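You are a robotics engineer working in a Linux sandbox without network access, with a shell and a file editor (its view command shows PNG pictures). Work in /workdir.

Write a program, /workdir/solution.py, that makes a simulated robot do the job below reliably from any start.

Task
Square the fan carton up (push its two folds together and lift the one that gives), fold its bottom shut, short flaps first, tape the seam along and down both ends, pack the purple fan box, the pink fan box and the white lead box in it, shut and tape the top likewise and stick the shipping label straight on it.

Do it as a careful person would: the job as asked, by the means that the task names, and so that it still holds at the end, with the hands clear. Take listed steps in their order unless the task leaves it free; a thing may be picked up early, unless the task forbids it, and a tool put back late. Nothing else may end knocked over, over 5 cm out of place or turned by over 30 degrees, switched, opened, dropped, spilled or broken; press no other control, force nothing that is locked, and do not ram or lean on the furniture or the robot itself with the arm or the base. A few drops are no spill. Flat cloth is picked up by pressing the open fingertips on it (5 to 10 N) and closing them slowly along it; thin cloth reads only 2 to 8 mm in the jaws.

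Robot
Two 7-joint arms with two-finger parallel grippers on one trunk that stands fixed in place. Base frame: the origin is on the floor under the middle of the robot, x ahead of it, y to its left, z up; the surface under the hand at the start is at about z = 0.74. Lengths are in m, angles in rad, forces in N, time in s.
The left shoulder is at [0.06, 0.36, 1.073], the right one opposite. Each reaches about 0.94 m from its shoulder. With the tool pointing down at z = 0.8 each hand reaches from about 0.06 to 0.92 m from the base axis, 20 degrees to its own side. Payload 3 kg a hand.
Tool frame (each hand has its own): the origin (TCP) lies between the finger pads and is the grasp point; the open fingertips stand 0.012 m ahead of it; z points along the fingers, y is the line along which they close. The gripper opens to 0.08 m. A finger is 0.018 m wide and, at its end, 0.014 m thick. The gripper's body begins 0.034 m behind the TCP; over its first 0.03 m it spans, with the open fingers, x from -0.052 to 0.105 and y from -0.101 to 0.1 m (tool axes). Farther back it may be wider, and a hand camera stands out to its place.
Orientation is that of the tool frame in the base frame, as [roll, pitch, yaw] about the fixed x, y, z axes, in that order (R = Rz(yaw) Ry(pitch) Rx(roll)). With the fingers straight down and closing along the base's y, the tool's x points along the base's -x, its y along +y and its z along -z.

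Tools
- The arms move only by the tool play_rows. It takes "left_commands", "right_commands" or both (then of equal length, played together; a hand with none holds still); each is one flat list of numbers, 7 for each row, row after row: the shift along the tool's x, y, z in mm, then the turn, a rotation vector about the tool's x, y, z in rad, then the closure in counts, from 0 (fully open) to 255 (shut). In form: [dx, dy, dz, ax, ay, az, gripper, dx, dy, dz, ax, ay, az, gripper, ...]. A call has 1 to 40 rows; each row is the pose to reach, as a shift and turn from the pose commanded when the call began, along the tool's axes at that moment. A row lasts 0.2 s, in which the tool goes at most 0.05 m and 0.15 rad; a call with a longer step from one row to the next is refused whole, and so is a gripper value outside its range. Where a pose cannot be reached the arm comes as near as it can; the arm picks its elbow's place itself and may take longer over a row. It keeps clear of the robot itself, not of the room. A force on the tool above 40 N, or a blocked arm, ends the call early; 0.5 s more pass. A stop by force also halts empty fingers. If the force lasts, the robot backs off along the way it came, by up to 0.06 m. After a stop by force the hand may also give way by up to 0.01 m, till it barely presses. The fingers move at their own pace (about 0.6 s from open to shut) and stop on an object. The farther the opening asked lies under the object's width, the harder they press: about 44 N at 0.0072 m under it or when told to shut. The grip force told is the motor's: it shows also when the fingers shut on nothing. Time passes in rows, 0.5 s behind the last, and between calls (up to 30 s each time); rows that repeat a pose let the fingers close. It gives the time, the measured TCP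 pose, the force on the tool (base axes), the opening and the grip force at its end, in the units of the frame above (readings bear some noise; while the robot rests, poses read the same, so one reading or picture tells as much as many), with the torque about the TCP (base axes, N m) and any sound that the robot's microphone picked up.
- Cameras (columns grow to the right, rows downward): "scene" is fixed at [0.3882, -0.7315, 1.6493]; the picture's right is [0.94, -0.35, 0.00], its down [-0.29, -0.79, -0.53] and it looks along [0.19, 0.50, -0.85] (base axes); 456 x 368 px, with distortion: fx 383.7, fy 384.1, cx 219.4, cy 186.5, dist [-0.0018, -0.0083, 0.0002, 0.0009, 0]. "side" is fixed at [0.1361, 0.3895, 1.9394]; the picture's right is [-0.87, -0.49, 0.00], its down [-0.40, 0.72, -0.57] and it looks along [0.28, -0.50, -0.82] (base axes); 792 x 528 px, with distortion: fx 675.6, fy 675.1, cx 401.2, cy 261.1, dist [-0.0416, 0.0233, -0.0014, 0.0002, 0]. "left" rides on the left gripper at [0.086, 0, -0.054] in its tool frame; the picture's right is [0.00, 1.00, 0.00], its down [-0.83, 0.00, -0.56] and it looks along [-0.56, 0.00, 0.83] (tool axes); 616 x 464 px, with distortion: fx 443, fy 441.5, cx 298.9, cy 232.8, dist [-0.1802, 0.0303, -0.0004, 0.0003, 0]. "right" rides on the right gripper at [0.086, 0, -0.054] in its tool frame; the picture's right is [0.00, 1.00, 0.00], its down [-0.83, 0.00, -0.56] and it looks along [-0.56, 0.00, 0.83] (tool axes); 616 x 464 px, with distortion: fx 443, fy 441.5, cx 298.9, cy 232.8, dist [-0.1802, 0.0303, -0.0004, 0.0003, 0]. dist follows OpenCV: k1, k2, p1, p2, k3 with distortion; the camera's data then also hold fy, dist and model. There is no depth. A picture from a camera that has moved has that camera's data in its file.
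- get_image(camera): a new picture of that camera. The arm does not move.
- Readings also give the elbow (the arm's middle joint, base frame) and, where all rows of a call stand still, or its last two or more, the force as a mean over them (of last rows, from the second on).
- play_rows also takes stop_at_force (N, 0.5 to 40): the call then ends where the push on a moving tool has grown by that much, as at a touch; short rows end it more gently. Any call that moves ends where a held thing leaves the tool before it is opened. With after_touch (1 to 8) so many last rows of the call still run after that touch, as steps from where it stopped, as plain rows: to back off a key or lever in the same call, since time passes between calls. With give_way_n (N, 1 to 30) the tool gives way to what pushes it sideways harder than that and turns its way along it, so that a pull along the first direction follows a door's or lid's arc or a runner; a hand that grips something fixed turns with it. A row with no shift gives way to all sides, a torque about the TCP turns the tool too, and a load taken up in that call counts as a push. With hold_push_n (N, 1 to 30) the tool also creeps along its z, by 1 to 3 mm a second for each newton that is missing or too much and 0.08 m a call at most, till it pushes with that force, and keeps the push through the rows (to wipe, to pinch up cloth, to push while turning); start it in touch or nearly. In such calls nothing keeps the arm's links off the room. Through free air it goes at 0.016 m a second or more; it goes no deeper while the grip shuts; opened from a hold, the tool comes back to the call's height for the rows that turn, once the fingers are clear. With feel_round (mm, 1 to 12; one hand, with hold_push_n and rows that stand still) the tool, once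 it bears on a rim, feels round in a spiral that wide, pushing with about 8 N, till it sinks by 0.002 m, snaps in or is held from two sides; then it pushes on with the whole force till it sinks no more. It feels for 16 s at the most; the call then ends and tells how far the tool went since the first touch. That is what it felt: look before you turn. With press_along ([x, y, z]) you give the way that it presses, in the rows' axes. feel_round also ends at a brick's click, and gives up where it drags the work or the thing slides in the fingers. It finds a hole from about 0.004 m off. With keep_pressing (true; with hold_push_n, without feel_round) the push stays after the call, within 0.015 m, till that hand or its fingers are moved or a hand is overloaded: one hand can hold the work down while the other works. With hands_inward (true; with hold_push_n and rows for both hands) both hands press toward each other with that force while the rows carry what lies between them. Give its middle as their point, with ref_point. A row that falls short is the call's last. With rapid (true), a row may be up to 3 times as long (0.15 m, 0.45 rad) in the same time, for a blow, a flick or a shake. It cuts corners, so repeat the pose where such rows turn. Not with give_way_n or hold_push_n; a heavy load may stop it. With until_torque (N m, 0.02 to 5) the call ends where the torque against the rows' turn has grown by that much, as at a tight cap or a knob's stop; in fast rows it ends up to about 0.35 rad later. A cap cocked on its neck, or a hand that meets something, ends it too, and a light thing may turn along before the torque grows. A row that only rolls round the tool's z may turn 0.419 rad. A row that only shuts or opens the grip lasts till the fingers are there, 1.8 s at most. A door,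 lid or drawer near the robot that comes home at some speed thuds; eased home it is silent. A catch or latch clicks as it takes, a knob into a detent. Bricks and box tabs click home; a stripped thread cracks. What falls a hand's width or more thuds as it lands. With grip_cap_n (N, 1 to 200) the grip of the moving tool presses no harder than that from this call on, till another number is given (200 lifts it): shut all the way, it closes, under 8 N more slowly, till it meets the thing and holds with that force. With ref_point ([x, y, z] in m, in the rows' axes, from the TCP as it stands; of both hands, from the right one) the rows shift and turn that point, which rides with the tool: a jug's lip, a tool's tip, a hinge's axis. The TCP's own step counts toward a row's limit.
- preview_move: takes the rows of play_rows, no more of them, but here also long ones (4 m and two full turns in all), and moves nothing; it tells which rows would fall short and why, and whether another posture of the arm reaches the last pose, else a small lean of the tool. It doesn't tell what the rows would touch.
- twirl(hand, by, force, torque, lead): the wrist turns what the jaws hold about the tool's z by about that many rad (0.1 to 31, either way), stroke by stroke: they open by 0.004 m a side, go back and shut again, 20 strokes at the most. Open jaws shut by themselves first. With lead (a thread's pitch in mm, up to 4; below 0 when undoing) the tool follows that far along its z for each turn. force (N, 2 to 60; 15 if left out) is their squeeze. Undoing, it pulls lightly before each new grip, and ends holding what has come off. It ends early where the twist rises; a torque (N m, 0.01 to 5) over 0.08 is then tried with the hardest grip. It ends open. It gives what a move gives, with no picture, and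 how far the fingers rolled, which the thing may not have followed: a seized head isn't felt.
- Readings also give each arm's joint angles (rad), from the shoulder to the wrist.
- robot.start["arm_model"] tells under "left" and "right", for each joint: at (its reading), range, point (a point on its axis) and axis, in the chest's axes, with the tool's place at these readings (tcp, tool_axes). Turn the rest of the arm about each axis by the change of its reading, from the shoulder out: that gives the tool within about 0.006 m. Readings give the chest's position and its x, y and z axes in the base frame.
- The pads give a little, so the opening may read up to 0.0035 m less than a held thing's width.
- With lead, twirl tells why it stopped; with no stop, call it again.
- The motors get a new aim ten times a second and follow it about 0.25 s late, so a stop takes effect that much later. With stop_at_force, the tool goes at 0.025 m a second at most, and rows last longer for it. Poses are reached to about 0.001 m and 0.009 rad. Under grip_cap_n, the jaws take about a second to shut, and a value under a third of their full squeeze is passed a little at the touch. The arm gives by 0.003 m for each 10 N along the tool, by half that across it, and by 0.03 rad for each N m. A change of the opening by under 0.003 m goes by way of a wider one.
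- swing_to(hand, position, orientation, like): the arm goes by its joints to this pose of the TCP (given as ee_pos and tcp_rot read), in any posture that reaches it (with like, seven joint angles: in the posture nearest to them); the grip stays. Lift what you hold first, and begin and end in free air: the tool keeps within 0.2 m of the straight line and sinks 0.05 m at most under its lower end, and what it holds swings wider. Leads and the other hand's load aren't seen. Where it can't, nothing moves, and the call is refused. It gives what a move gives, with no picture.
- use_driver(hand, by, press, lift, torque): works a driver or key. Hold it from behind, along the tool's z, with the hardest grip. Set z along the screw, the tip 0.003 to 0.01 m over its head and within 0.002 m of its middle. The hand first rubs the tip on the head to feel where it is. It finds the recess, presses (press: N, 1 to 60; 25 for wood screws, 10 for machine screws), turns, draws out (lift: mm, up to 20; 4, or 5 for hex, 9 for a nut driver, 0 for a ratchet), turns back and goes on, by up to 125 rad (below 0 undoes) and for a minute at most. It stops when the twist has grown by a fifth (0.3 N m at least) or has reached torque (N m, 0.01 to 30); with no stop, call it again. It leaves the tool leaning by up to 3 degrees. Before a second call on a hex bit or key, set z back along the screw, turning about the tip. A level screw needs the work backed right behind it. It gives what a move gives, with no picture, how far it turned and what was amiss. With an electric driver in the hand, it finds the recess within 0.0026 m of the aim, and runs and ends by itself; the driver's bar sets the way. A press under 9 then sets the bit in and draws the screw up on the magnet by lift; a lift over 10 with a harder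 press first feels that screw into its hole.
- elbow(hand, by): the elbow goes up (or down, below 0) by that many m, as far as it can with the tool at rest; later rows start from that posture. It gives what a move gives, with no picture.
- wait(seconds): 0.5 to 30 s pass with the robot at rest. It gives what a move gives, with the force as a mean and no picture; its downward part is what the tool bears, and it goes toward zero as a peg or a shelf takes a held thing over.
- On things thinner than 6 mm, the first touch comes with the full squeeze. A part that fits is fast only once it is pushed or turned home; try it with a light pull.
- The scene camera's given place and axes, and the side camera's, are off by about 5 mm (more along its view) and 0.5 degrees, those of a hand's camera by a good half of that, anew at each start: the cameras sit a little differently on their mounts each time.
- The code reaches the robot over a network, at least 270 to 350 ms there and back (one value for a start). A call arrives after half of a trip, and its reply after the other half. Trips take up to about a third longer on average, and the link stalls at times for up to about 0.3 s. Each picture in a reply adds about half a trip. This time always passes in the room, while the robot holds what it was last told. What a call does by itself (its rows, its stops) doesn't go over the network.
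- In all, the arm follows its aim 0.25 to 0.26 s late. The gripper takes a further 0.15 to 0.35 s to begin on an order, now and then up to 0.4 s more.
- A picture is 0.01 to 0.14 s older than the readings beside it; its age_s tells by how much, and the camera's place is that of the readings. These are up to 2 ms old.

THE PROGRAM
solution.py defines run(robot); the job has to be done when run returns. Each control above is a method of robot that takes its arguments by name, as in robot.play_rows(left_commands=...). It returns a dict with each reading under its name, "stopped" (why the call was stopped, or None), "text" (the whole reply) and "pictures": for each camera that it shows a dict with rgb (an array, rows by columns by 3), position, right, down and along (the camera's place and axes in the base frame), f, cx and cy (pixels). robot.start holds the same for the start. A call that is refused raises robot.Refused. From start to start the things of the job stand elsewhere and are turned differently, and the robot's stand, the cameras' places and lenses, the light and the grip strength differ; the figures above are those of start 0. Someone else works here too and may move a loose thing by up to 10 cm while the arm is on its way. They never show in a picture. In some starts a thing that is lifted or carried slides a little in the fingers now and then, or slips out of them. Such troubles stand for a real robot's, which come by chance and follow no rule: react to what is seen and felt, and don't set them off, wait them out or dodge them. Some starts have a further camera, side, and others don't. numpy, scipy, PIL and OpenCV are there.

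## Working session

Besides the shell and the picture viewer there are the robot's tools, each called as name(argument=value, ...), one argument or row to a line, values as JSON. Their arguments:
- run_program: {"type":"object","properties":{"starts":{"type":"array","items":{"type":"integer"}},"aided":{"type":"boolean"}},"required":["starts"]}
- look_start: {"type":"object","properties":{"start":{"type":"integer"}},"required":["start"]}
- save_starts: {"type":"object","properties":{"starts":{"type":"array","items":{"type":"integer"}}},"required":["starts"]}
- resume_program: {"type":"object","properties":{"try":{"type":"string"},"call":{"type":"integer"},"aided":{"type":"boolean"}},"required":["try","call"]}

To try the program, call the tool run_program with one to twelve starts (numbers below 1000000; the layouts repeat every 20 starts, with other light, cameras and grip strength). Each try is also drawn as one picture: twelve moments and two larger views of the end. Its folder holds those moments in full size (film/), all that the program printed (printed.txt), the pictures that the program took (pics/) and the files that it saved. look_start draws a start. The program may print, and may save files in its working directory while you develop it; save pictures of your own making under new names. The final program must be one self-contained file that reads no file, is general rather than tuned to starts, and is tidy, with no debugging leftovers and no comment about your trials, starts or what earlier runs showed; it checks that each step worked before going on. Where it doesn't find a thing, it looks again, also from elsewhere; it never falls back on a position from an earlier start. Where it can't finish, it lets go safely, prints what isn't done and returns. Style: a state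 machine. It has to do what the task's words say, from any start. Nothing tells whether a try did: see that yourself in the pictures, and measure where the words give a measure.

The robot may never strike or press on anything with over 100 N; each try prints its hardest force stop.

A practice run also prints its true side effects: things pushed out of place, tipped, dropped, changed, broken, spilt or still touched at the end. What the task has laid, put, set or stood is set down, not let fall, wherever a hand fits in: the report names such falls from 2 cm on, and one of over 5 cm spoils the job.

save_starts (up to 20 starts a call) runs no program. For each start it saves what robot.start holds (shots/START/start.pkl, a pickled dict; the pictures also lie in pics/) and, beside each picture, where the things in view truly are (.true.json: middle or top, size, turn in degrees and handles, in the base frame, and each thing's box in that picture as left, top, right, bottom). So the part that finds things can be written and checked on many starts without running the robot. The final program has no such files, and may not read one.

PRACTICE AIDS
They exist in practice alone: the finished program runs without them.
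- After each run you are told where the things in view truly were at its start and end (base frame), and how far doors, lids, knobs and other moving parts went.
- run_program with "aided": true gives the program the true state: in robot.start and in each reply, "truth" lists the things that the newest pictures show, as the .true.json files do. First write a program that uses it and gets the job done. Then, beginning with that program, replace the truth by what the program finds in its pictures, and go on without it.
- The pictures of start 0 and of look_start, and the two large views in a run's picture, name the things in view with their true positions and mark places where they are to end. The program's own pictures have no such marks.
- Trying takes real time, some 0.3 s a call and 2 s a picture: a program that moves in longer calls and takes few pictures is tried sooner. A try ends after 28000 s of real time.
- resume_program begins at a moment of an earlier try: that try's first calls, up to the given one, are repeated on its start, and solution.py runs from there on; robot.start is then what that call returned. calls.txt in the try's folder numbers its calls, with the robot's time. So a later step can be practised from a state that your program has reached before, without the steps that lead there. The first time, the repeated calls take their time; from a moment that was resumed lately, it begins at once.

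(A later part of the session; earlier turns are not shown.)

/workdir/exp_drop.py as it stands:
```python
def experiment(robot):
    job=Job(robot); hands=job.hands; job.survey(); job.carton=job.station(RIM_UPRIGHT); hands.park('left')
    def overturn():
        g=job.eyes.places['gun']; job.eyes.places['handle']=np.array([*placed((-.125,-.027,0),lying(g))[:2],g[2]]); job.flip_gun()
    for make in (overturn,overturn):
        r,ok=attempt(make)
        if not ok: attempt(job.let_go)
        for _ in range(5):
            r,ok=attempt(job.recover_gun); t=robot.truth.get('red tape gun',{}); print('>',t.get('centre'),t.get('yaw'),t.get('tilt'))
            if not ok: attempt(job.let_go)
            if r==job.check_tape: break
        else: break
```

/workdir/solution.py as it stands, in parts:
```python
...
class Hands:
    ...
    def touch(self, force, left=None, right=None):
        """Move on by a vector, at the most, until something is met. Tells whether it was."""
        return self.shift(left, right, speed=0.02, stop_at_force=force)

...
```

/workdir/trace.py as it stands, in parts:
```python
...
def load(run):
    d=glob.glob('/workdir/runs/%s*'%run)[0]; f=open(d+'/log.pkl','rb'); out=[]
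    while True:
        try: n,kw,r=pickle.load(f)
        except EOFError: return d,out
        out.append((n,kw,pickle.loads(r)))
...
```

run_program(
  starts=[9,12,14,17,6],
  aided=true,
)

```text
start 9: the program ran to its end; ended at 360 s after 145 calls; force stops 0; side effects: none; picture: runs/056_start9/film.png
truly, at the start (base frame, m): fan carton middle [0.487, -0.208, 0.742], turned -88.0 degrees; purple fan box middle [0.495, 0.035, 0.778], turned -87.0 degrees; fan carton inside top [0.442, -0.21, 0.843], turned -88.0 degrees; pink fan box middle [0.57, 0.172, 0.778], turned -108.0 degrees; white lead box middle [0.435, -0.042, 0.76], turned -85.0 degrees; shipping label middle [0.662, 0.004, 0.815], turned -89.0 degrees; fan carton left wall middle [0.486, -0.188, 0.749], turned to 2.0 degrees (shut 90.0, open 0.0); fan carton left top flap middle [0.584, -0.185, 0.749], turned to 0.0 degrees (shut 90.0, open 0.0); fan carton front top flap middle [0.588, -0.205, 0.742], turned to 0.0 degrees (shut 90.0, open 0.0); fan carton left bottom flap middle [0.389, -0.192, 0.749], turned to 0.0 degrees (shut 90.0, open 0.0); fan carton back wall middle [0.494, -0.408, 0.753], turned to 178.0 degrees (shut 90.0, open 0.0); fan carton front bottom flap middle [0.386, -0.212, 0.742], turned to 0.0 degrees (shut 90.0, open 0.0); fan carton back top flap middle [0.595, -0.404, 0.753], turned to 0.0 degrees (shut 90.0, open 0.0); fan carton right wall middle [0.495, -0.428, 0.745], turned to 2.0 degrees (shut 90.0, open 0.0); fan carton back bottom flap middle [0.393, -0.412, 0.753], turned to 0.0 degrees (shut 90.0, open 0.0); fan carton right top flap middle [0.592, -0.425, 0.745], turned to -0.0 degrees (shut 90.0, open 0.0)
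truly, at the end (base frame, m): fan carton middle [0.487, -0.208, 0.742], turned -88.0 degrees; purple fan box middle [0.495, 0.035, 0.778], turned -87.0 degrees; fan carton inside top [0.442, -0.21, 0.843], turned -88.0 degrees; pink fan box middle [0.57, 0.172, 0.778], turned -108.0 degrees; white lead box middle [0.435, -0.042, 0.76], turned -85.0 degrees; shipping label middle [0.662, 0.004, 0.815], turned -89.0 degrees; red tape gun middle [0.602, -0.701, 0.769], turned -3.0 degrees; fan carton right top flap middle [0.592, -0.425, 0.745], turned to -0.0 degrees (shut 90.0, open 0.0); fan carton right wall middle [0.495, -0.428, 0.745], turned to 2.0 degrees (shut 90.0, open 0.0); fan carton back top flap middle [0.595, -0.404, 0.752], turned to 0.3 degrees (shut 90.0, open 0.0); fan carton back wall middle [0.494, -0.408, 0.753], turned to 178.0 degrees (shut 90.0, open 0.0); fan carton right bottom flap middle [0.397, -0.432, 0.745], turned to 0.0 degrees (shut 90.0, open 0.0); fan carton back bottom flap middle [0.393, -0.412, 0.753], turned to 0.0 degrees (shut 90.0, open 0.0)
truly, parts that move: fan carton left wall turns from 90 (shut) to 0 (open) degrees: 2 at the start, 2 to 2 on the way, 2 at the end; fan carton left top flap turns from 90 (shut) to 0 (open) degrees: 0 at the start, 0 to 0 on the way, 0 at the end; fan carton front top flap turns from 90 (shut) to 0 (open) degrees: 0 at the start, 0 to 0 on the way, 0 at the end; fan carton left bottom flap turns from 90 (shut) to 0 (open) degrees: 0 at the start, 0 to 0 on the way, 0 at the end; fan carton back wall turns from 90 (shut) to 0 (open) degrees: 178 at the start, 178 to 178 on the way, 178 at the end; fan carton front bottom flap turns from 90 (shut) to 0 (open) degrees: 0 at the start,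 0 to 0 on the way, 0 at the end; fan carton back top flap turns from 90 (shut) to 0 (open) degrees: 0 at the start, 0 to 0.3 on the way, 0.3 at the end; fan carton right wall turns from 90 (shut) to 0 (open) degrees: 2 at the start, 2 to 2 on the way, 2 at the end
#41    gun_attitude overturned
#58 > [0.505, -0.686, 0.769] 45.0 0
#66    gun_attitude upright
#80 > [0.603, -0.701, 0.769] -3.0 0
#106    gun_attitude overturned
#123 > [0.506, -0.685, 0.769] 45.0 0
#131    gun_attitude upright
#145 > [0.602, -0.701, 0.769] -3.0 0

start 12: the program ran to its end; ended at 429 s after 182 calls; force stops 4, the hardest at 40 N; side effects: none; picture: runs/056_start12/film.png
truly, at the start (base frame, m): purple fan box middle [0.354, 0.019, 0.778], turned -9.0 degrees; fan carton inside top [0.477, -0.232, 0.843], turned -105.0 degrees; pink fan box middle [0.426, 0.227, 0.778], turned 111.0 degrees; white lead box middle [0.465, -0.022, 0.76], turned 140.0 degrees; shipping label middle [0.667, 0.005, 0.815], turned -90.0 degrees; fan carton back wall middle [0.469, -0.437, 0.753], turned to 178.0 degrees (shut 90.0, open 0.0); fan carton back top flap middle [0.567, -0.463, 0.753], turned to 0.0 degrees (shut 90.0, open 0.0); fan carton back bottom flap middle [0.371, -0.41, 0.753], turned to 0.0 degrees (shut 90.0, open 0.0); fan carton right bottom flap middle [0.369, -0.431, 0.745], turned to -0.0 degrees (shut 90.0, open 0.0); red scrap tray middle [0.598, 0.325, 0.755], turned -90.0 degrees; fan carton left wall middle [0.526, -0.224, 0.749], turned to 2.0 degrees (shut 90.0, open 0.0); label feeder middle [0.693, 0.006, 0.777], turned -90.0 degrees; fan carton front top flap middle [0.618, -0.27, 0.742], turned to 0.0 degrees (shut 90.0, open 0.0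); fan carton left top flap middle [0.62, -0.249, 0.749], turned to 0.0 degrees (shut 90.0, open 0.0); fan carton front bottom flap middle [0.423, -0.217, 0.742], turned to 0.0 degrees (shut 90.0, open 0.0); fan carton left bottom flap middle [0.432, -0.199, 0.749], turned to 0.0 degrees (shut 90.0, open 0.0)
truly, at the end (base frame, m): fan carton middle [0.523, -0.242, 0.742], turned -106.0 degrees; purple fan box middle [0.354, 0.019, 0.778], turned -9.0 degrees; fan carton inside top [0.48, -0.23, 0.843], turned -106.0 degrees; pink fan box middle [0.426, 0.227, 0.778], turned 111.0 degrees; white lead box middle [0.465, -0.022, 0.76], turned 140.0 degrees; shipping label middle [0.667, 0.005, 0.815], turned -90.0 degrees; new impeller middle [0.473, 0.365, 0.752], turned -90.0 degrees; red scrap tray middle [0.598, 0.325, 0.755], turned -90.0 degrees; broken impeller middle [0.393, 0.445, 0.752], turned -90.0 degrees; fan carton back top flap middle [0.564, -0.462, 0.752], turned to 0.3 degrees (shut 90.0, open 0.0); fan carton back wall middle [0.467, -0.434, 0.753], turned to 178.0 degrees (shut 90.0, open 0.0)
truly, parts that move: fan carton back wall turns from 90 (shut) to 0 (open) degrees: 178 at the start, 178 to 178 on the way, 178 at the end; fan carton back top flap turns from 90 (shut) to 0 (open) degrees: 0 at the start, 0 to 0.3 on the way, 0.3 at the end; fan carton back bottom flap turns from 90 (shut) to 0 (open) degrees: 0 at the start, 0 to 0 on the way, 0 at the end; fan carton right bottom flap turns from 90 (shut) to 0 (open) degrees: -0 at the start, -0 to -0 on the way, 0 at the end; fan carton left wall turns from 90 (shut) to 0 (open) degrees: 2 at the start, 2 to 2 on the way, 2 at the end; fan carton front top flap turns from 90 (shut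) to 0 (open) degrees: 0 at the start, 0 to 0 on the way, 0 at the end; fan carton left top flap turns from 90 (shut) to 0 (open) degrees: 0 at the start, 0 to 0 on the way, 0 at the end; fan carton front bottom flap turns from 90 (shut) to 0 (open) degrees: 0 at the start, 0 to 0 on the way, -0 at the end
#41    gun_attitude overturned
#58 > [0.454, -0.658, 0.769] 44.0 0
#66    gun_attitude upright
#80 > [0.515, -0.666, 0.769] -11.0 0
#101   overturn failed: a move was cut short: stopped in row 27 (right hand): the held thing left the tool; the commanded pose is now the measured one
#113    gun_attitude on edge
#118 > [0.405, -0.799, 0.767] -170.0 176
#126    gun_attitude overturned
#129   recover_gun failed: a move was cut short: stopped in row 11 (right hand): the force on the tool passed its limit at 40 N (the readings are from after the stop); the commanded pose is now the measured one
#129 > [0.405, -0.799, 0.767] -170.0 176
#141    gun_attitude overturned
#144   recover_gun failed: a move was cut short: stopped in row 11 (right hand): the force on the tool passed its limit at 40 N (the readings are from after the stop); the commanded pose is now the measured one
#144 > [0.405, -0.799, 0.767] -170.0 176
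#156    gun_attitude overturned
#163   recover_gun failed: a move was cut short: stopped in row 11 (right hand): the force on the tool passed its limit at 40 N (the readings are from after the stop); the commanded pose is now the measured one
#163 > [0.405, -0.799, 0.767] -170.0 176
#175    gun_attitude overturned
#178   recover_gun failed: a move was cut short: stopped in row 11 (right hand): the force on the tool passed its limit at 40 N (the readings are from after the stop); the commanded pose is now the measured one
#178 > [0.405, -0.799, 0.767] -170.0 176

start 14: the program ran to its end; ended at 360 s after 160 calls; force stops 5, the hardest at 44 N; side effects: none; picture: runs/056_start14/film.png
truly, at the start (base frame, m): fan carton middle [0.398, -0.17, 0.742], turned -90.0 degrees; purple fan box middle [0.335, 0.088, 0.778], turned -90.0 degrees; fan carton inside top [0.353, -0.17, 0.843], turned -90.0 degrees; pink fan box middle [0.308, 0.227, 0.778], turned 166.0 degrees; white lead box middle [0.348, 0.009, 0.76], turned -89.0 degrees; shipping label middle [0.518, 0.06, 0.815], turned -90.0 degrees; label feeder middle [0.544, 0.06, 0.777], turned -90.0 degrees; leaflet middle [0.737, -0.29, 0.873], turned -90.0 degrees; red scrap tray middle [0.498, 0.375, 0.755], turned -90.0 degrees; leaflet middle [0.717, 0.54, 0.873], turned -90.0 degrees; fan carton back top flap middle [0.499, -0.37, 0.753], turned to 0.0 degrees (shut 90.0, open 0.0); fan carton front top flap middle [0.499, -0.17, 0.742], turned to 0.0 degrees (shut 90.0, open 0.0); fan carton left top flap middle [0.495, -0.15, 0.749], turned to 0.0 degrees (shut 90.0, open 0.0); fan carton back wall middle [0.398, -0.37, 0.753], turned to 178.0 degrees (shut 90.0, open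 0.0)
truly, at the end (base frame, m): fan carton middle [0.398, -0.17, 0.742], turned -90.0 degrees; purple fan box middle [0.335, 0.088, 0.778], turned -90.0 degrees; fan carton inside top [0.353, -0.17, 0.844], turned -90.0 degrees; pink fan box middle [0.308, 0.227, 0.778], turned 166.0 degrees; white lead box middle [0.348, 0.009, 0.76], turned -89.0 degrees; shipping label middle [0.518, 0.06, 0.815], turned -90.0 degrees; red scrap tray middle [0.498, 0.375, 0.755], turned -90.0 degrees; new impeller middle [0.373, 0.415, 0.752], turned -90.0 degrees; label feeder middle [0.544, 0.06, 0.777], turned -90.0 degrees
truly, parts that move: fan carton back top flap turns from 90 (shut) to 0 (open) degrees: 0 at the start, 0 to 0.3 on the way, 0.3 at the end; fan carton front top flap turns from 90 (shut) to 0 (open) degrees: 0 at the start, 0 to 0 on the way, -0 at the end; fan carton left top flap turns from 90 (shut) to 0 (open) degrees: 0 at the start, 0 to 0 on the way, 0 at the end; fan carton back wall turns from 90 (shut) to 0 (open) degrees: 178 at the start, 178 to 178 on the way, 178 at the end; fan carton back bottom flap turns from 90 (shut) to 0 (open) degrees: 0 at the start, 0 to 0 on the way, 0 at the end; fan carton right bottom flap turns from 90 (shut) to 0 (open) degrees: -0 at the start, -0 to -0 on the way, 0 at the end; fan carton right top flap turns from 90 (shut) to 0 (open) degrees: -0 at the start, -0 to -0 on the way, -0 at the end; fan carton right wall turns from 90 (shut) to 0 (open) degrees: 2 at the start, 2 to 2 on the way, 2 at the end
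#41    gun_attitude overturned
#59 > [0.351, -0.588, 0.769] 45.0 0
#67    gun_attitude upright
#81 > [0.404, -0.611, 0.769] 11.0 0
#95   overturn failed: a move was cut short: stopped in row 27 (right hand): the force on the tool passed its limit at 42 N (the readings are from after the stop); the commanded pose is now the measured one
#107    gun_attitude on edge
#112 > [0.453, -0.792, 0.767] 171.0 176
#119   recover_gun failed: a move was cut short: stopped in row 8 (right hand): the force on the tool passed its limit at 40 N (the readings are from after the stop); the commanded pose is now the measured one
#119 > [0.453, -0.792, 0.767] 171.0 176
#134   recover_gun failed: a move was cut short: stopped in row 8 (right hand): the force on the tool passed its limit at 40 N (the readings are from after the stop); the commanded pose is now the measured one
#134 > [0.453, -0.792, 0.767] 171.0 176
#145   recover_gun failed: a move was cut short: stopped in row 9 (right hand): the force on the tool passed its limit at 44 N (the readings are from after the stop); the commanded pose is now the measured one
#145 > [0.453, -0.792, 0.767] 171.0 176
#156   recover_gun failed: a move was cut short: stopped in row 8 (right hand): the force on the tool passed its limit at 40 N (the readings are from after the stop); the commanded pose is now the measured one
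#156 > [0.453, -0.792, 0.767] 171.0 176

start 17: the program ran to its end; ended at 213 s after 112 calls; force stops 0; side effects: pk gun on the floor; picture: runs/056_start17/film.png
truly, at the start (base frame, m): fan carton middle [0.695, -0.16, 0.742], turned -83.0 degrees; purple fan box middle [0.652, 0.084, 0.778], turned -91.0 degrees; fan carton inside top [0.651, -0.165, 0.843], turned -83.0 degrees; pink fan box middle [0.638, 0.204, 0.778], turned 79.0 degrees; white lead box middle [0.663, 0.016, 0.76], turned -89.0 degrees; shipping label middle [0.828, 0.038, 0.815], turned -94.0 degrees; fan carton left bottom flap middle [0.596, -0.152, 0.749], turned to 0.0 degrees (shut 90.0, open 0.0); fan carton front bottom flap middle [0.594, -0.172, 0.742], turned to 0.0 degrees (shut 90.0, open 0.0); fan carton left wall middle [0.692, -0.14, 0.749], turned to 2.0 degrees (shut 90.0, open 0.0); fan carton back bottom flap middle [0.62, -0.371, 0.753], turned to 0.0 degrees (shut 90.0, open 0.0); fan carton back wall middle [0.72, -0.358, 0.753], turned to 178.0 degrees (shut 90.0, open 0.0); fan carton left top flap middle [0.789, -0.127, 0.749], turned to 0.0 degrees (shut 90.0, open 0.0); fan carton front top flap middle [0.795, -0.147, 0.742], turned to 0.0 degrees (shut 90.0, open 0.0); fan carton back top flap middle [0.821, -0.345, 0.753], turned to 0.0 degrees (shut 90.0, open 0.0); new impeller middle [0.673, 0.415, 0.752], turned -90.0 degrees; red scrap tray middle [0.798, 0.375, 0.755], turned -90.0 degrees
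truly, at the end (base frame, m): fan carton middle [0.695, -0.16, 0.742], turned -83.0 degrees; purple fan box middle [0.652, 0.084, 0.778], turned -91.0 degrees; fan carton inside top [0.651, -0.165, 0.843], turned -83.0 degrees; pink fan box middle [0.638, 0.204, 0.778], turned 79.0 degrees; white lead box middle [0.663, 0.016, 0.76], turned -89.0 degrees; shipping label middle [0.828, 0.038, 0.815], turned -94.0 degrees; fan carton back bottom flap middle [0.62, -0.371, 0.753], turned to 0.0 degrees (shut 90.0, open 0.0)
truly, parts that move: fan carton left bottom flap turns from 90 (shut) to 0 (open) degrees: 0 at the start, 0 to 0 on the way, 0 at the end; fan carton front bottom flap turns from 90 (shut) to 0 (open) degrees: 0 at the start, 0 to 0 on the way, 0 at the end; fan carton left wall turns from 90 (shut) to 0 (open) degrees: 2 at the start, 2 to 2 on the way, 2 at the end; fan carton back bottom flap turns from 90 (shut) to 0 (open) degrees: 0 at the start, 0 to 0 on the way, 0 at the end; fan carton back wall turns from 90 (shut) to 0 (open) degrees: 178 at the start, 178 to 178 on the way, 178 at the end; fan carton left top flap turns from 90 (shut) to 0 (open) degrees: 0 at the start, 0 to 0 on the way, 0 at the end; fan carton front top flap turns from 90 (shut) to 0 (open) degrees: 0 at the start, 0 to 0 on the way, 0 at the end; fan carton back top flap turns from 90 (shut) to 0 (open) degrees: 0 at the start, 0 to 0 on the way, 0 at the end
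#44   recover_gun failed: not found: handle
#44 > [0.477, -0.767, 0.763] -147.0 21
#60   recover_gun failed: not found: handle
#60 > [0.477, -0.767, 0.763] -147.0 21
#76   recover_gun failed: not found: handle
#76 > [0.477, -0.767, 0.763] -147.0 21
#92   recover_gun failed: not found: handle
#92 > [0.477, -0.767, 0.763] -147.0 21
#108   recover_gun failed: not found: handle
#108 > [0.477, -0.767, 0.763] -147.0 21

start 6: the program ran to its end; ended at 444 s after 196 calls; force stops 3, the hardest at 45 N; side effects: none; picture: runs/056_start6/film.png
truly, at the start (base frame, m): fan carton middle [0.466, -0.114, 0.742], turned -80.0 degrees; purple fan box middle [0.504, 0.168, 0.778], turned -97.0 degrees; fan carton inside top [0.422, -0.122, 0.843], turned -80.0 degrees; pink fan box middle [0.569, 0.271, 0.778], turned 77.0 degrees; white lead box middle [0.448, 0.082, 0.76], turned -79.0 degrees; shipping label middle [0.679, 0.138, 0.815], turned -103.0 degrees; fan carton back top flap middle [0.601, -0.292, 0.753], turned to 0.0 degrees (shut 90.0, open 0.0); label feeder middle [0.704, 0.132, 0.777], turned -103.0 degrees; leaflet middle [0.853, -0.303, 0.873], turned -93.0 degrees; fan carton back wall middle [0.502, -0.31, 0.753], turned to 178.0 degrees (shut 90.0, open 0.0); fan carton front top flap middle [0.566, -0.096, 0.742], turned to 0.0 degrees (shut 90.0, open 0.0); fan carton left top flap middle [0.558, -0.077, 0.749], turned to 0.0 degrees (shut 90.0, open 0.0); new impeller middle [0.523, 0.465, 0.752], turned -90.0 degrees; fan carton left wall middle [0.462, -0.094, 0.749], turned to 2.0 degrees (shut 90.0, open 0.0); red scrap tray middle [0.648, 0.425, 0.755], turned -90.0 degrees; fan carton back bottom flap middle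 [0.402, -0.328, 0.753], turned to 0.0 degrees (shut 90.0, open 0.0)
truly, at the end (base frame, m): fan carton middle [0.511, -0.117, 0.742], turned -117.0 degrees; purple fan box middle [0.504, 0.168, 0.778], turned -97.0 degrees; fan carton inside top [0.471, -0.097, 0.843], turned -117.0 degrees; pink fan box middle [0.569, 0.271, 0.778], turned 77.0 degrees; white lead box middle [0.448, 0.082, 0.76], turned -79.0 degrees; shipping label middle [0.679, 0.138, 0.815], turned -103.0 degrees; red tape gun middle [0.556, -0.524, 0.769], turned -4.0 degrees; fan carton right top flap middle [0.499, -0.358, 0.745], turned to -0.0 degrees (shut 90.0, open 0.0); fan carton back top flap middle [0.512, -0.341, 0.752], turned to 0.3 degrees (shut 90.0, open 0.0); fan carton back wall middle [0.421, -0.296, 0.753], turned to 178.0 degrees (shut 90.0, open 0.0); fan carton back bottom flap middle [0.331, -0.251, 0.753], turned to 0.1 degrees (shut 90.0, open 0.0); fan carton front top flap middle [0.601, -0.163, 0.742], turned to 0.1 degrees (shut 90.0, open 0.0); leaflet middle [0.856, -0.304, 0.873], turned -93.0 degrees; new impeller middle [0.523, 0.465, 0.752], turned -90.0 degrees; fan carton left top flap middle [0.607, -0.143, 0.749], turned to 0.1 degrees (shut 90.0, open 0.0); red scrap tray middle [0.648, 0.425, 0.755], turned -90.0 degrees
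truly, parts that move: fan carton back top flap turns from 90 (shut) to 0 (open) degrees: 0 at the start, 0 to 0.4 on the way, 0.3 at the end; fan carton back wall turns from 90 (shut) to 0 (open) degrees: 178 at the start, 178 to 178 on the way, 178 at the end; fan carton front top flap turns from 90 (shut) to 0 (open) degrees: 0 at the start, 0 to 0.1 on the way, 0.1 at the end; fan carton left top flap turns from 90 (shut) to 0 (open) degrees: 0 at the start, 0 to 0.1 on the way, 0.1 at the end; fan carton left wall turns from 90 (shut) to 0 (open) degrees: 2 at the start, 2 to 2 on the way, 2 at the end; fan carton back bottom flap turns from 90 (shut) to 0 (open) degrees: 0 at the start, 0 to 0.1 on the way, 0.1 at the end; fan carton right bottom flap turns from 90 (shut) to 0 (open) degrees: -0 at the start, -0 to 0.1 on the way, 0.1 at the end; fan carton right wall turns from 90 (shut) to 0 (open) degrees: 2 at the start, 2 to 2 on the way, 2 at the end
#29   overturn failed: a move was cut short: stopped in row 27 (right hand): the force on the tool passed its limit at 45 N (the readings are from after the stop); the commanded pose is now the measured one
#41    gun_attitude on edge
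#46 > [0.649, -0.534, 0.767] -109.0 176
#54    gun_attitude overturned
#61   recover_gun failed: a move was cut short: stopped in row 7 (right hand): the force on the tool passed its limit at 40 N (the readings are from after the stop); the commanded pose is now the measured one
#61 > [0.649, -0.534, 0.767] -109.0 176
#73    gun_attitude overturned
#80   recover_gun failed: a move was cut short: stopped in row 9 (right hand): the force on the tool passed its limit at 40 N (the readings are from after the stop); the commanded pose is now the measured one
#80 > [0.649, -0.534, 0.767] -109.0 176
#92    gun_attitude overturned
#110 > [0.514, -0.503, 0.77] 44.0 1
#118    gun_attitude upright
#132 > [0.555, -0.525, 0.769] -4.0 0
#157    gun_attitude overturned
#174 > [0.508, -0.508, 0.771] 45.0 3
#182    gun_attitude upright
#196 > [0.556, -0.524, 0.769] -4.0 0
```

```bash
cd /workdir && export OMP_NUM_THREADS=1 OPENBLAS_NUM_THREADS=1; cat > t.py <<'E'
from trace import load
import numpy as np
for r in ('9','12','14','17','6'):
    d,L=load('056_start'+r); src=open(d+'/solution.py').read().split('\n')
    for i,(n,kw,q) in enumerate(L):
        w=kw.get('where',[])
        if w and 'touch(3, right=back' in src[w[0][1]-1]:
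            ax=np.array([-.7071,.7071,0]); fw=np.array([.7071,.7071,0])
            o='%s %d %s'%(r,i,w[1][0][:5])
            for k in range(i-4,i+4):
                a=L[k][2]
                if 'right_moment' in a: o+=' | z%.0f M%.2f,%.2f g%.0f%s'%(a['right_ee_pos'][2]*1000-740,np.dot(a['right_moment'],ax),np.dot(a['right_moment'],fw),a['right_finger_gap']*1000,'!' if a['stopped'] else '')
            print(o)
E
python3 t.py; python3 trace.py 056_start14 112 119 x | cut -c1-150;  python3 trace.py 056_start6 54 61 x | cut -c1-150
```

```text
9 28 overt | z333 M0.13,0.04 g22 | z432 M0.13,0.10 g22 | z452 M0.14,0.06 g22 | z334 M0.13,0.11 g22 | z291 M0.07,0.11 g22! | z54 M-0.20,0.18 g22 | z45 M-0.16,0.20 g22 | z37 M0.05,0.04 g22!
9 54 recov | z333 M0.11,0.11 g22 | z433 M0.10,0.11 g22 | z452 M0.18,-0.14 g22 | z335 M0.16,-0.08 g22 | z280 M0.03,-0.13 g22! | z46 M-0.08,-0.14 g22 | z35 M-0.02,-0.15 g22! | z35 M-0.04,0.01 g52
9 93 overt | z332 M0.13,0.06 g22 | z432 M0.13,0.00 g22 | z452 M0.16,0.07 g22 | z334 M0.15,0.08 g22 | z290 M0.05,0.09 g22! | z54 M-0.11,0.15 g22 | z45 M-0.14,0.16 g22 | z38 M-0.01,-0.01 g22!
9 119 recov | z333 M0.11,0.08 g22 | z431 M0.10,0.06 g22 | z453 M0.19,-0.08 g22 | z334 M0.10,-0.10 g22 | z284 M0.06,-0.13 g22! | z44 M-0.14,-0.17 g22 | z27 M0.04,-0.18 g22! | z27 M-0.00,0.01 g52
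12 28 overt | z332 M0.10,0.06 g22 | z433 M0.08,0.05 g22 | z452 M0.12,0.05 g22 | z335 M0.16,0.10 g22 | z297 M0.14,0.13 g22! | z56 M-0.13,0.19 g22 | z45 M-0.13,0.11 g22 | z28 M0.04,-0.01 g22!
12 54 recov | z332 M0.09,0.11 g22 | z434 M0.07,0.11 g22 | z452 M0.18,-0.07 g22 | z334 M0.13,-0.08 g22 | z284 M0.15,-0.09 g22! | z45 M-0.09,-0.13 g22 | z29 M-0.04,-0.18 g22! | z29 M-0.01,0.00 g52
12 100 overt | z332 M0.25,0.22 g22 | z434 M0.30,0.23 g22 | z452 M-0.09,0.12 g22 | z335 M-0.08,0.09 g22 | z275 M-0.08,0.11 g22! | z180 M-0.01,-0.01 g21! | z181 M0.01,0.03 g37 | z220 M-0.01,-0.01 g37
14 28 overt | z332 M0.13,-0.02 g22 | z433 M0.06,-0.04 g22 | z452 M0.14,0.11 g22 | z335 M0.10,0.07 g22 | z294 M0.09,0.11 g22! | z56 M-0.13,0.23 g22 | z45 M-0.18,0.18 g22 | z26 M-0.06,-0.04 g22!
14 54 recov | z332 M0.10,0.07 g22 | z433 M0.04,0.07 g22 | z452 M0.16,-0.07 g22 | z334 M0.14,-0.08 g22 | z293 M0.13,-0.08 g22! | z56 M-0.18,-0.17 g22 | z46 M-0.11,-0.19 g22 | z30 M0.08,-0.05 g22!
14 94 overt | z332 M0.38,0.20 g22 | z433 M0.40,0.18 g22 | z453 M-0.26,0.05 g22 | z335 M-0.19,0.12 g22 | z275 M-0.21,0.06 g22 | z202 M0.01,0.15 g25! | z202 M-0.03,0.00 g41 | z239 M0.01,-0.00 g41
17 28 overt | z331 M0.48,0.33 g22 | z433 M0.49,0.28 g22 | z453 M-0.35,0.09 g22 | z337 M-0.40,0.08 g22 | z275 M-0.35,0.08 g22 | z48 M0.19,-0.08 g27 | z46 M0.04,-0.18 g27! | z47 M0.00,-0.03 g52
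6 28 overt | z332 M0.36,0.32 g22 | z432 M0.39,0.37 g22 | z452 M-0.29,0.11 g22 | z334 M-0.30,0.07 g22 | z275 M-0.23,0.11 g22 | z192 M-0.18,0.11 g23! | z192 M-0.01,-0.02 g39 | z228 M-0.01,0.02 g39
6 105 recov | z332 M-0.13,-0.01 g22 | z434 M-0.10,-0.01 g22 | z452 M0.13,-0.07 g22 | z334 M0.16,-0.11 g22 | z290 M0.04,-0.14 g22! | z56 M-0.11,-0.18 g22 | z45 M-0.08,-0.16 g22 | z20 M-0.16,0.08 g22
6 145 overt | z334 M0.11,-0.00 g22 | z432 M0.13,-0.01 g22 | z452 M0.13,0.06 g22 | z336 M0.13,0.10 g22 | z287 M0.04,0.01 g22! | z44 M-0.17,0.14 g22 | z38 M0.03,0.03 g22! | z38 M-0.00,0.01 g52
6 170 recov | z333 M0.13,0.09 g22 | z433 M0.08,0.13 g22 | z452 M0.13,-0.13 g22 | z334 M0.12,-0.06 g22 | z287 M0.09,-0.11 g22! | z45 M-0.16,-0.13 g22 | z25 M0.03,-0.00 g22! | z25 M0.02,-0.01 g52
112 move(right=stroke[2:], speed=0.06)| R F-0,0,1 g0 434,-692,932 |  c398,-170,742/-90/0 
113 prepare(**{hand: [p] for hand, p i| R F0,-1,-0 g0 480,-535,1173 
114 swing prepare(**{hand: [p] for hand, p i| R F0,1,0 g0 440,-529,1177 
115 prepare(**{hand: [p] for hand, p i| R F0,-0,1 g0 453,-701,1290 
117 prepare(**{hand: [p] for hand, p i| R F0,0,-0 g0 440,-528,1176 
118 swing prepare(**{hand: [p] for hand, p i| R F-1,-0,0 g0 455,-524,1174 
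119 prepare(**{hand: [p] for hand, p i| R F1,1,0 g14 402,-748,1289 !!stopped in row 8 (right hand): the force on the tool passed its limit at 40 N (th
55 prepare(clear_of, **paths)| R F0,0,-1 g56 439,-458,1174 |  c466,-114,742/-80/0 
56 swing prepare(clear_of, **paths)| R F-0,0,0 g56 498,-409,1180 
57 prepare(clear_of, **paths)| R F0,-0,0 g56 711,-414,1030 
59 move(**{hand: path[1] for hand, pa| R F-0,1,-0 g56 708,-418,859 
61 move(right=pinch, speed=0.06)| R F0,-1,0 g56 709,-416,797 !!stopped in row 7 (right hand): the force on the tool passed its limit at 40 N (the read
```

```bash
cd /workdir && ls -la && cat mk.sh && wc -l core.py things.py sight.py eyes.py job.py dev.py
```

```text
total 36272
drwxr-xr-x   9 agent agent     4096 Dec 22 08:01 .
drwxr-xr-x  22 root  root      4096 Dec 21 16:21 ..
drwxr-xr-x   2 agent agent     4096 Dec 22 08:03 __pycache__
-rw-r--r--   1 agent agent 36372683 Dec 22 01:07 aa.pkl
-rw-r--r--   1 agent agent     1607 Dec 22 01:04 aa.py
-rw-r--r--   1 agent agent     1004 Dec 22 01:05 aa2.py
-rw-r--r--   1 agent agent     2244 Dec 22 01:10 aa3.py
drwxr-xr-x   2 agent agent     4096 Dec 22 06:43 bak
-rw-r--r--   1 agent agent     2787 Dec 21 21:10 cal.py
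-rw-r--r--   1 agent agent     2751 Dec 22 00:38 clear.py
-rw-r--r--   1 agent agent    19462 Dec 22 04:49 core.py
-rw-r--r--   1 agent agent     3770 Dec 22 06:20 dev.py
-rw-r--r--   1 agent agent     1291 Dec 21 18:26 dl.py
-rw-r--r--   1 agent agent     1276 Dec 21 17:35 drawlay.py
-rw-r--r--   1 agent agent     7675 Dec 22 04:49 edit51.py
-rw-r--r--   1 agent agent     2645 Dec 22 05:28 edit52.py
-rw-r--r--   1 agent agent     1997 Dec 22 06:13 edit53.py
-rw-r--r--   1 agent agent      767 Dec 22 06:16 edit54.py
-rw-r--r--   1 agent agent     3554 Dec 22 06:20 edit55.py
-rw-r--r--   1 agent agent     3753 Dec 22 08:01 edit56.py
-rw-r--r--   1 agent agent     1432 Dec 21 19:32 exp.py
-rw-r--r--   1 agent agent     1682 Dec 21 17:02 exp_diamond.py
-rw-r--r--   1 agent agent      649 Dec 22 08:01 exp_drop.py
-rw-r--r--   1 agent agent      534 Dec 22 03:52 exp_flip.py
-rw-r--r--   1 agent agent     5640 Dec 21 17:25 exp_foldb.py
-rw-r--r--   1 agent agent     1505 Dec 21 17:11 exp_gun.py
-rw-r--r--   1 agent agent     1815 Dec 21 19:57 exp_label.py
-rw-r--r--   1 agent agent     1671 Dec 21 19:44 exp_look.py
-rw-r--r--   1 agent agent     6010 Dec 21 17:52 exp_old.py
-rw-r--r--   1 agent agent     1166 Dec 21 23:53 exp_pry.py
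-rw-r--r--   1 agent agent     2030 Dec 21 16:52 exp_sq.py
-rw-r--r--   1 agent agent     2357 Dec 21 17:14 exp_stand.py
-rw-r--r--   1 agent agent     2688 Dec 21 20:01 extra.json
-rw-r--r--   1 agent agent     8662 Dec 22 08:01 eyes.py
-rw-r--r--   1 agent agent     8593 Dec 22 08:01 fake.py
-rw-r--r--   1 agent agent     2501 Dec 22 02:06 fake.txt
-rw-r--r--   1 agent agent     4148 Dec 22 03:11 fake_all.txt
-rw-r--r--   1 agent agent     4305 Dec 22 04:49 fakejob.py
-rw-r--r--   1 agent agent     1840 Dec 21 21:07 finds.py
-rw-r--r--   1 agent agent    75288 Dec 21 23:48 good045.py
-rw-r--r--   1 agent agent      856 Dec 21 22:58 gunslip.py
-rw-r--r--   1 agent agent      535 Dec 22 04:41 gunt.py
-rw-r--r--   1 agent agent     1006 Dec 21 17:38 ikfit.py
-rw-r--r--   1 agent agent    46910 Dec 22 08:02 job.py
-rw-r--r--   1 agent agent    21619 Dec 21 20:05 job_old.py
-rw-r--r--   1 agent agent     2457 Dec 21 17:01 kin.py
-rw-r--r--   1 agent agent      550 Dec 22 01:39 lay2.py
-rw-r--r--   1 agent agent      180 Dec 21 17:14 layouts.py
-rw-r--r--   1 agent agent     7042 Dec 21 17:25 lib0.py
-rw-r--r--   1 agent agent      397 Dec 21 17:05 logs.py
-rw-r--r--   1 agent agent      574 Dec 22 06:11 margins.py
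-rwxr-xr-x   1 agent agent      357 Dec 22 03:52 mk.sh
-rw-r--r--   1 agent agent      787 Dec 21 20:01 mkextra.py
-rwxr-xr-x   1 agent agent     1026 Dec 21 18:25 mont.py
-rw-r--r--   1 agent agent      688 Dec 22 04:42 pic.py
drwxr-xr-x   2 agent agent     4096 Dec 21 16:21 pics
-rw-r--r--   1 agent agent      715 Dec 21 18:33 roller.py
drwxr-xr-x 147 agent agent     4096 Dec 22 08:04 runs
-rw-r--r--   1 agent agent     1291 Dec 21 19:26 scan.py
-rw-r--r--   1 agent agent     1690 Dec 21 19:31 scan.txt
-rw-r--r--   1 agent agent     1287 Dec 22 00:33 scan2.py
-rw-r--r--   1 agent agent     1035 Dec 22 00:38 scan3.py
-rw-r--r--   1 agent agent      944 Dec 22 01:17 scan4.py
-rw-r--r--   1 agent agent     1061 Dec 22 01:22 scan5.py
-rw-r--r--   1 agent agent     1682 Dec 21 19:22 scan_old.txt
-rw-r--r--   1 agent agent     1276 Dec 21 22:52 seam.py
-rw-r--r--   1 agent agent      509 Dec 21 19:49 shapes.py
drwxr-xr-x  22 agent agent     4096 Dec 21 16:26 shots
-rw-r--r--   1 agent agent    17274 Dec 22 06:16 sight.py
-rw-r--r--   1 agent agent     1137 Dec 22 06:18 slips.py
-rw-r--r--   1 agent agent      979 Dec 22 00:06 snd.py
-rw-r--r--   1 agent agent   102099 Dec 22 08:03 solution.py
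drwxr-xr-x   3 agent agent     4096 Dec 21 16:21 start0
-rw-r--r--   1 agent agent      926 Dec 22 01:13 stations.py
-rw-r--r--   1 agent agent     1477 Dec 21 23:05 su.py
-rw-r--r--   1 agent agent      692 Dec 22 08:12 t.py
-rw-r--r--   1 agent agent      786 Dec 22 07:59 t_att.py
-rw-r--r--   1 agent agent      820 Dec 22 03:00 t_box.py
-rw-r--r--   1 agent agent     1164 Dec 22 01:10 t_cl.py
-rw-r--r--   1 agent agent     1413 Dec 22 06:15 t_edge.py
-rw-r--r--   1 agent agent      533 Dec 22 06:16 t_edge2.py
-rw-r--r--   1 agent agent     1081 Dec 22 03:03 t_flat.py
-rw-r--r--   1 agent agent     1382 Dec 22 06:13 t_gain.py
-rw-r--r--   1 agent agent      730 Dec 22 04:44 t_gap.py
-rw-r--r--   1 agent agent      621 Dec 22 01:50 t_h2.py
-rw-r--r--   1 agent agent     1374 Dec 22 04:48 t_handle.py
-rw-r--r--   1 agent agent      626 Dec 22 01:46 t_hold.py
-rw-r--r--   1 agent agent      929 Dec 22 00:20 t_in.py
-rw-r--r--   1 agent agent     1125 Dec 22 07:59 t_lay.py
-rw-r--r--   1 agent agent     1172 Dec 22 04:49 t_moved.py
-rw-r--r--   1 agent agent     1192 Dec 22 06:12 t_pink.py
-rw-r--r--   1 agent agent     1486 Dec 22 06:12 t_pink2.py
-rw-r--r--   1 agent agent      895 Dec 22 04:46 t_pivot.py
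-rw-r--r--   1 agent agent      872 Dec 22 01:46 t_plan.py
-rw-r--r--   1 agent agent      853 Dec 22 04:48 t_roll.py
-rw-r--r--   1 agent agent     1262 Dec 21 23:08 t_seam.py
-rw-r--r--   1 agent agent      796 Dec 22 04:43 t_slide.py
-rw-r--r--   1 agent agent     1821 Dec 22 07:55 t_tape.py
-rw-r--r--   1 agent agent      999 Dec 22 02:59 t_tape2.py
-rw-r--r--   1 agent agent      326 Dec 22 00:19 t_w.py
-rw-r--r--   1 agent agent      658 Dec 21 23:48 tb.py
-rw-r--r--   1 agent agent     5315 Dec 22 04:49 things.py
-rw-r--r--   1 agent agent     1060 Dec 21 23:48 tp.py
-rw-r--r--   1 agent agent     2191 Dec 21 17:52 trace.py
drwxr-xr-x   2 agent agent     4096 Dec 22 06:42 v
-rw-r--r--   1 agent agent      816 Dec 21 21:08 vc.py
-rw-r--r--   1 agent agent     1788 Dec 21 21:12 vt.py
-rw-r--r--   1 agent agent     1285 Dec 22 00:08 wall.py
#!/bin/bash
cd /workdir
{ cat ${SRC:-core.py things.py sight.py eyes.py job.py}; if [ -n "$1" ]; then echo "REPLAY=('$(basename $(ls -d runs/$1*))',$2)"; else echo "REPLAY=None"; fi; echo "LENIENT=${LENIENT:-0}"; echo "FORCED='${FORCED}'"; echo "EXPERIMENT='${EXP}'"; [ -n "$EXP" ] && cat $EXP; cat dev.py; } > solution.py
python3 -m py_compile solution.py
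   400 core.py
   103 things.py
   297 sight.py
   148 eyes.py
   886 job.py
    84 dev.py
  1918 total
```

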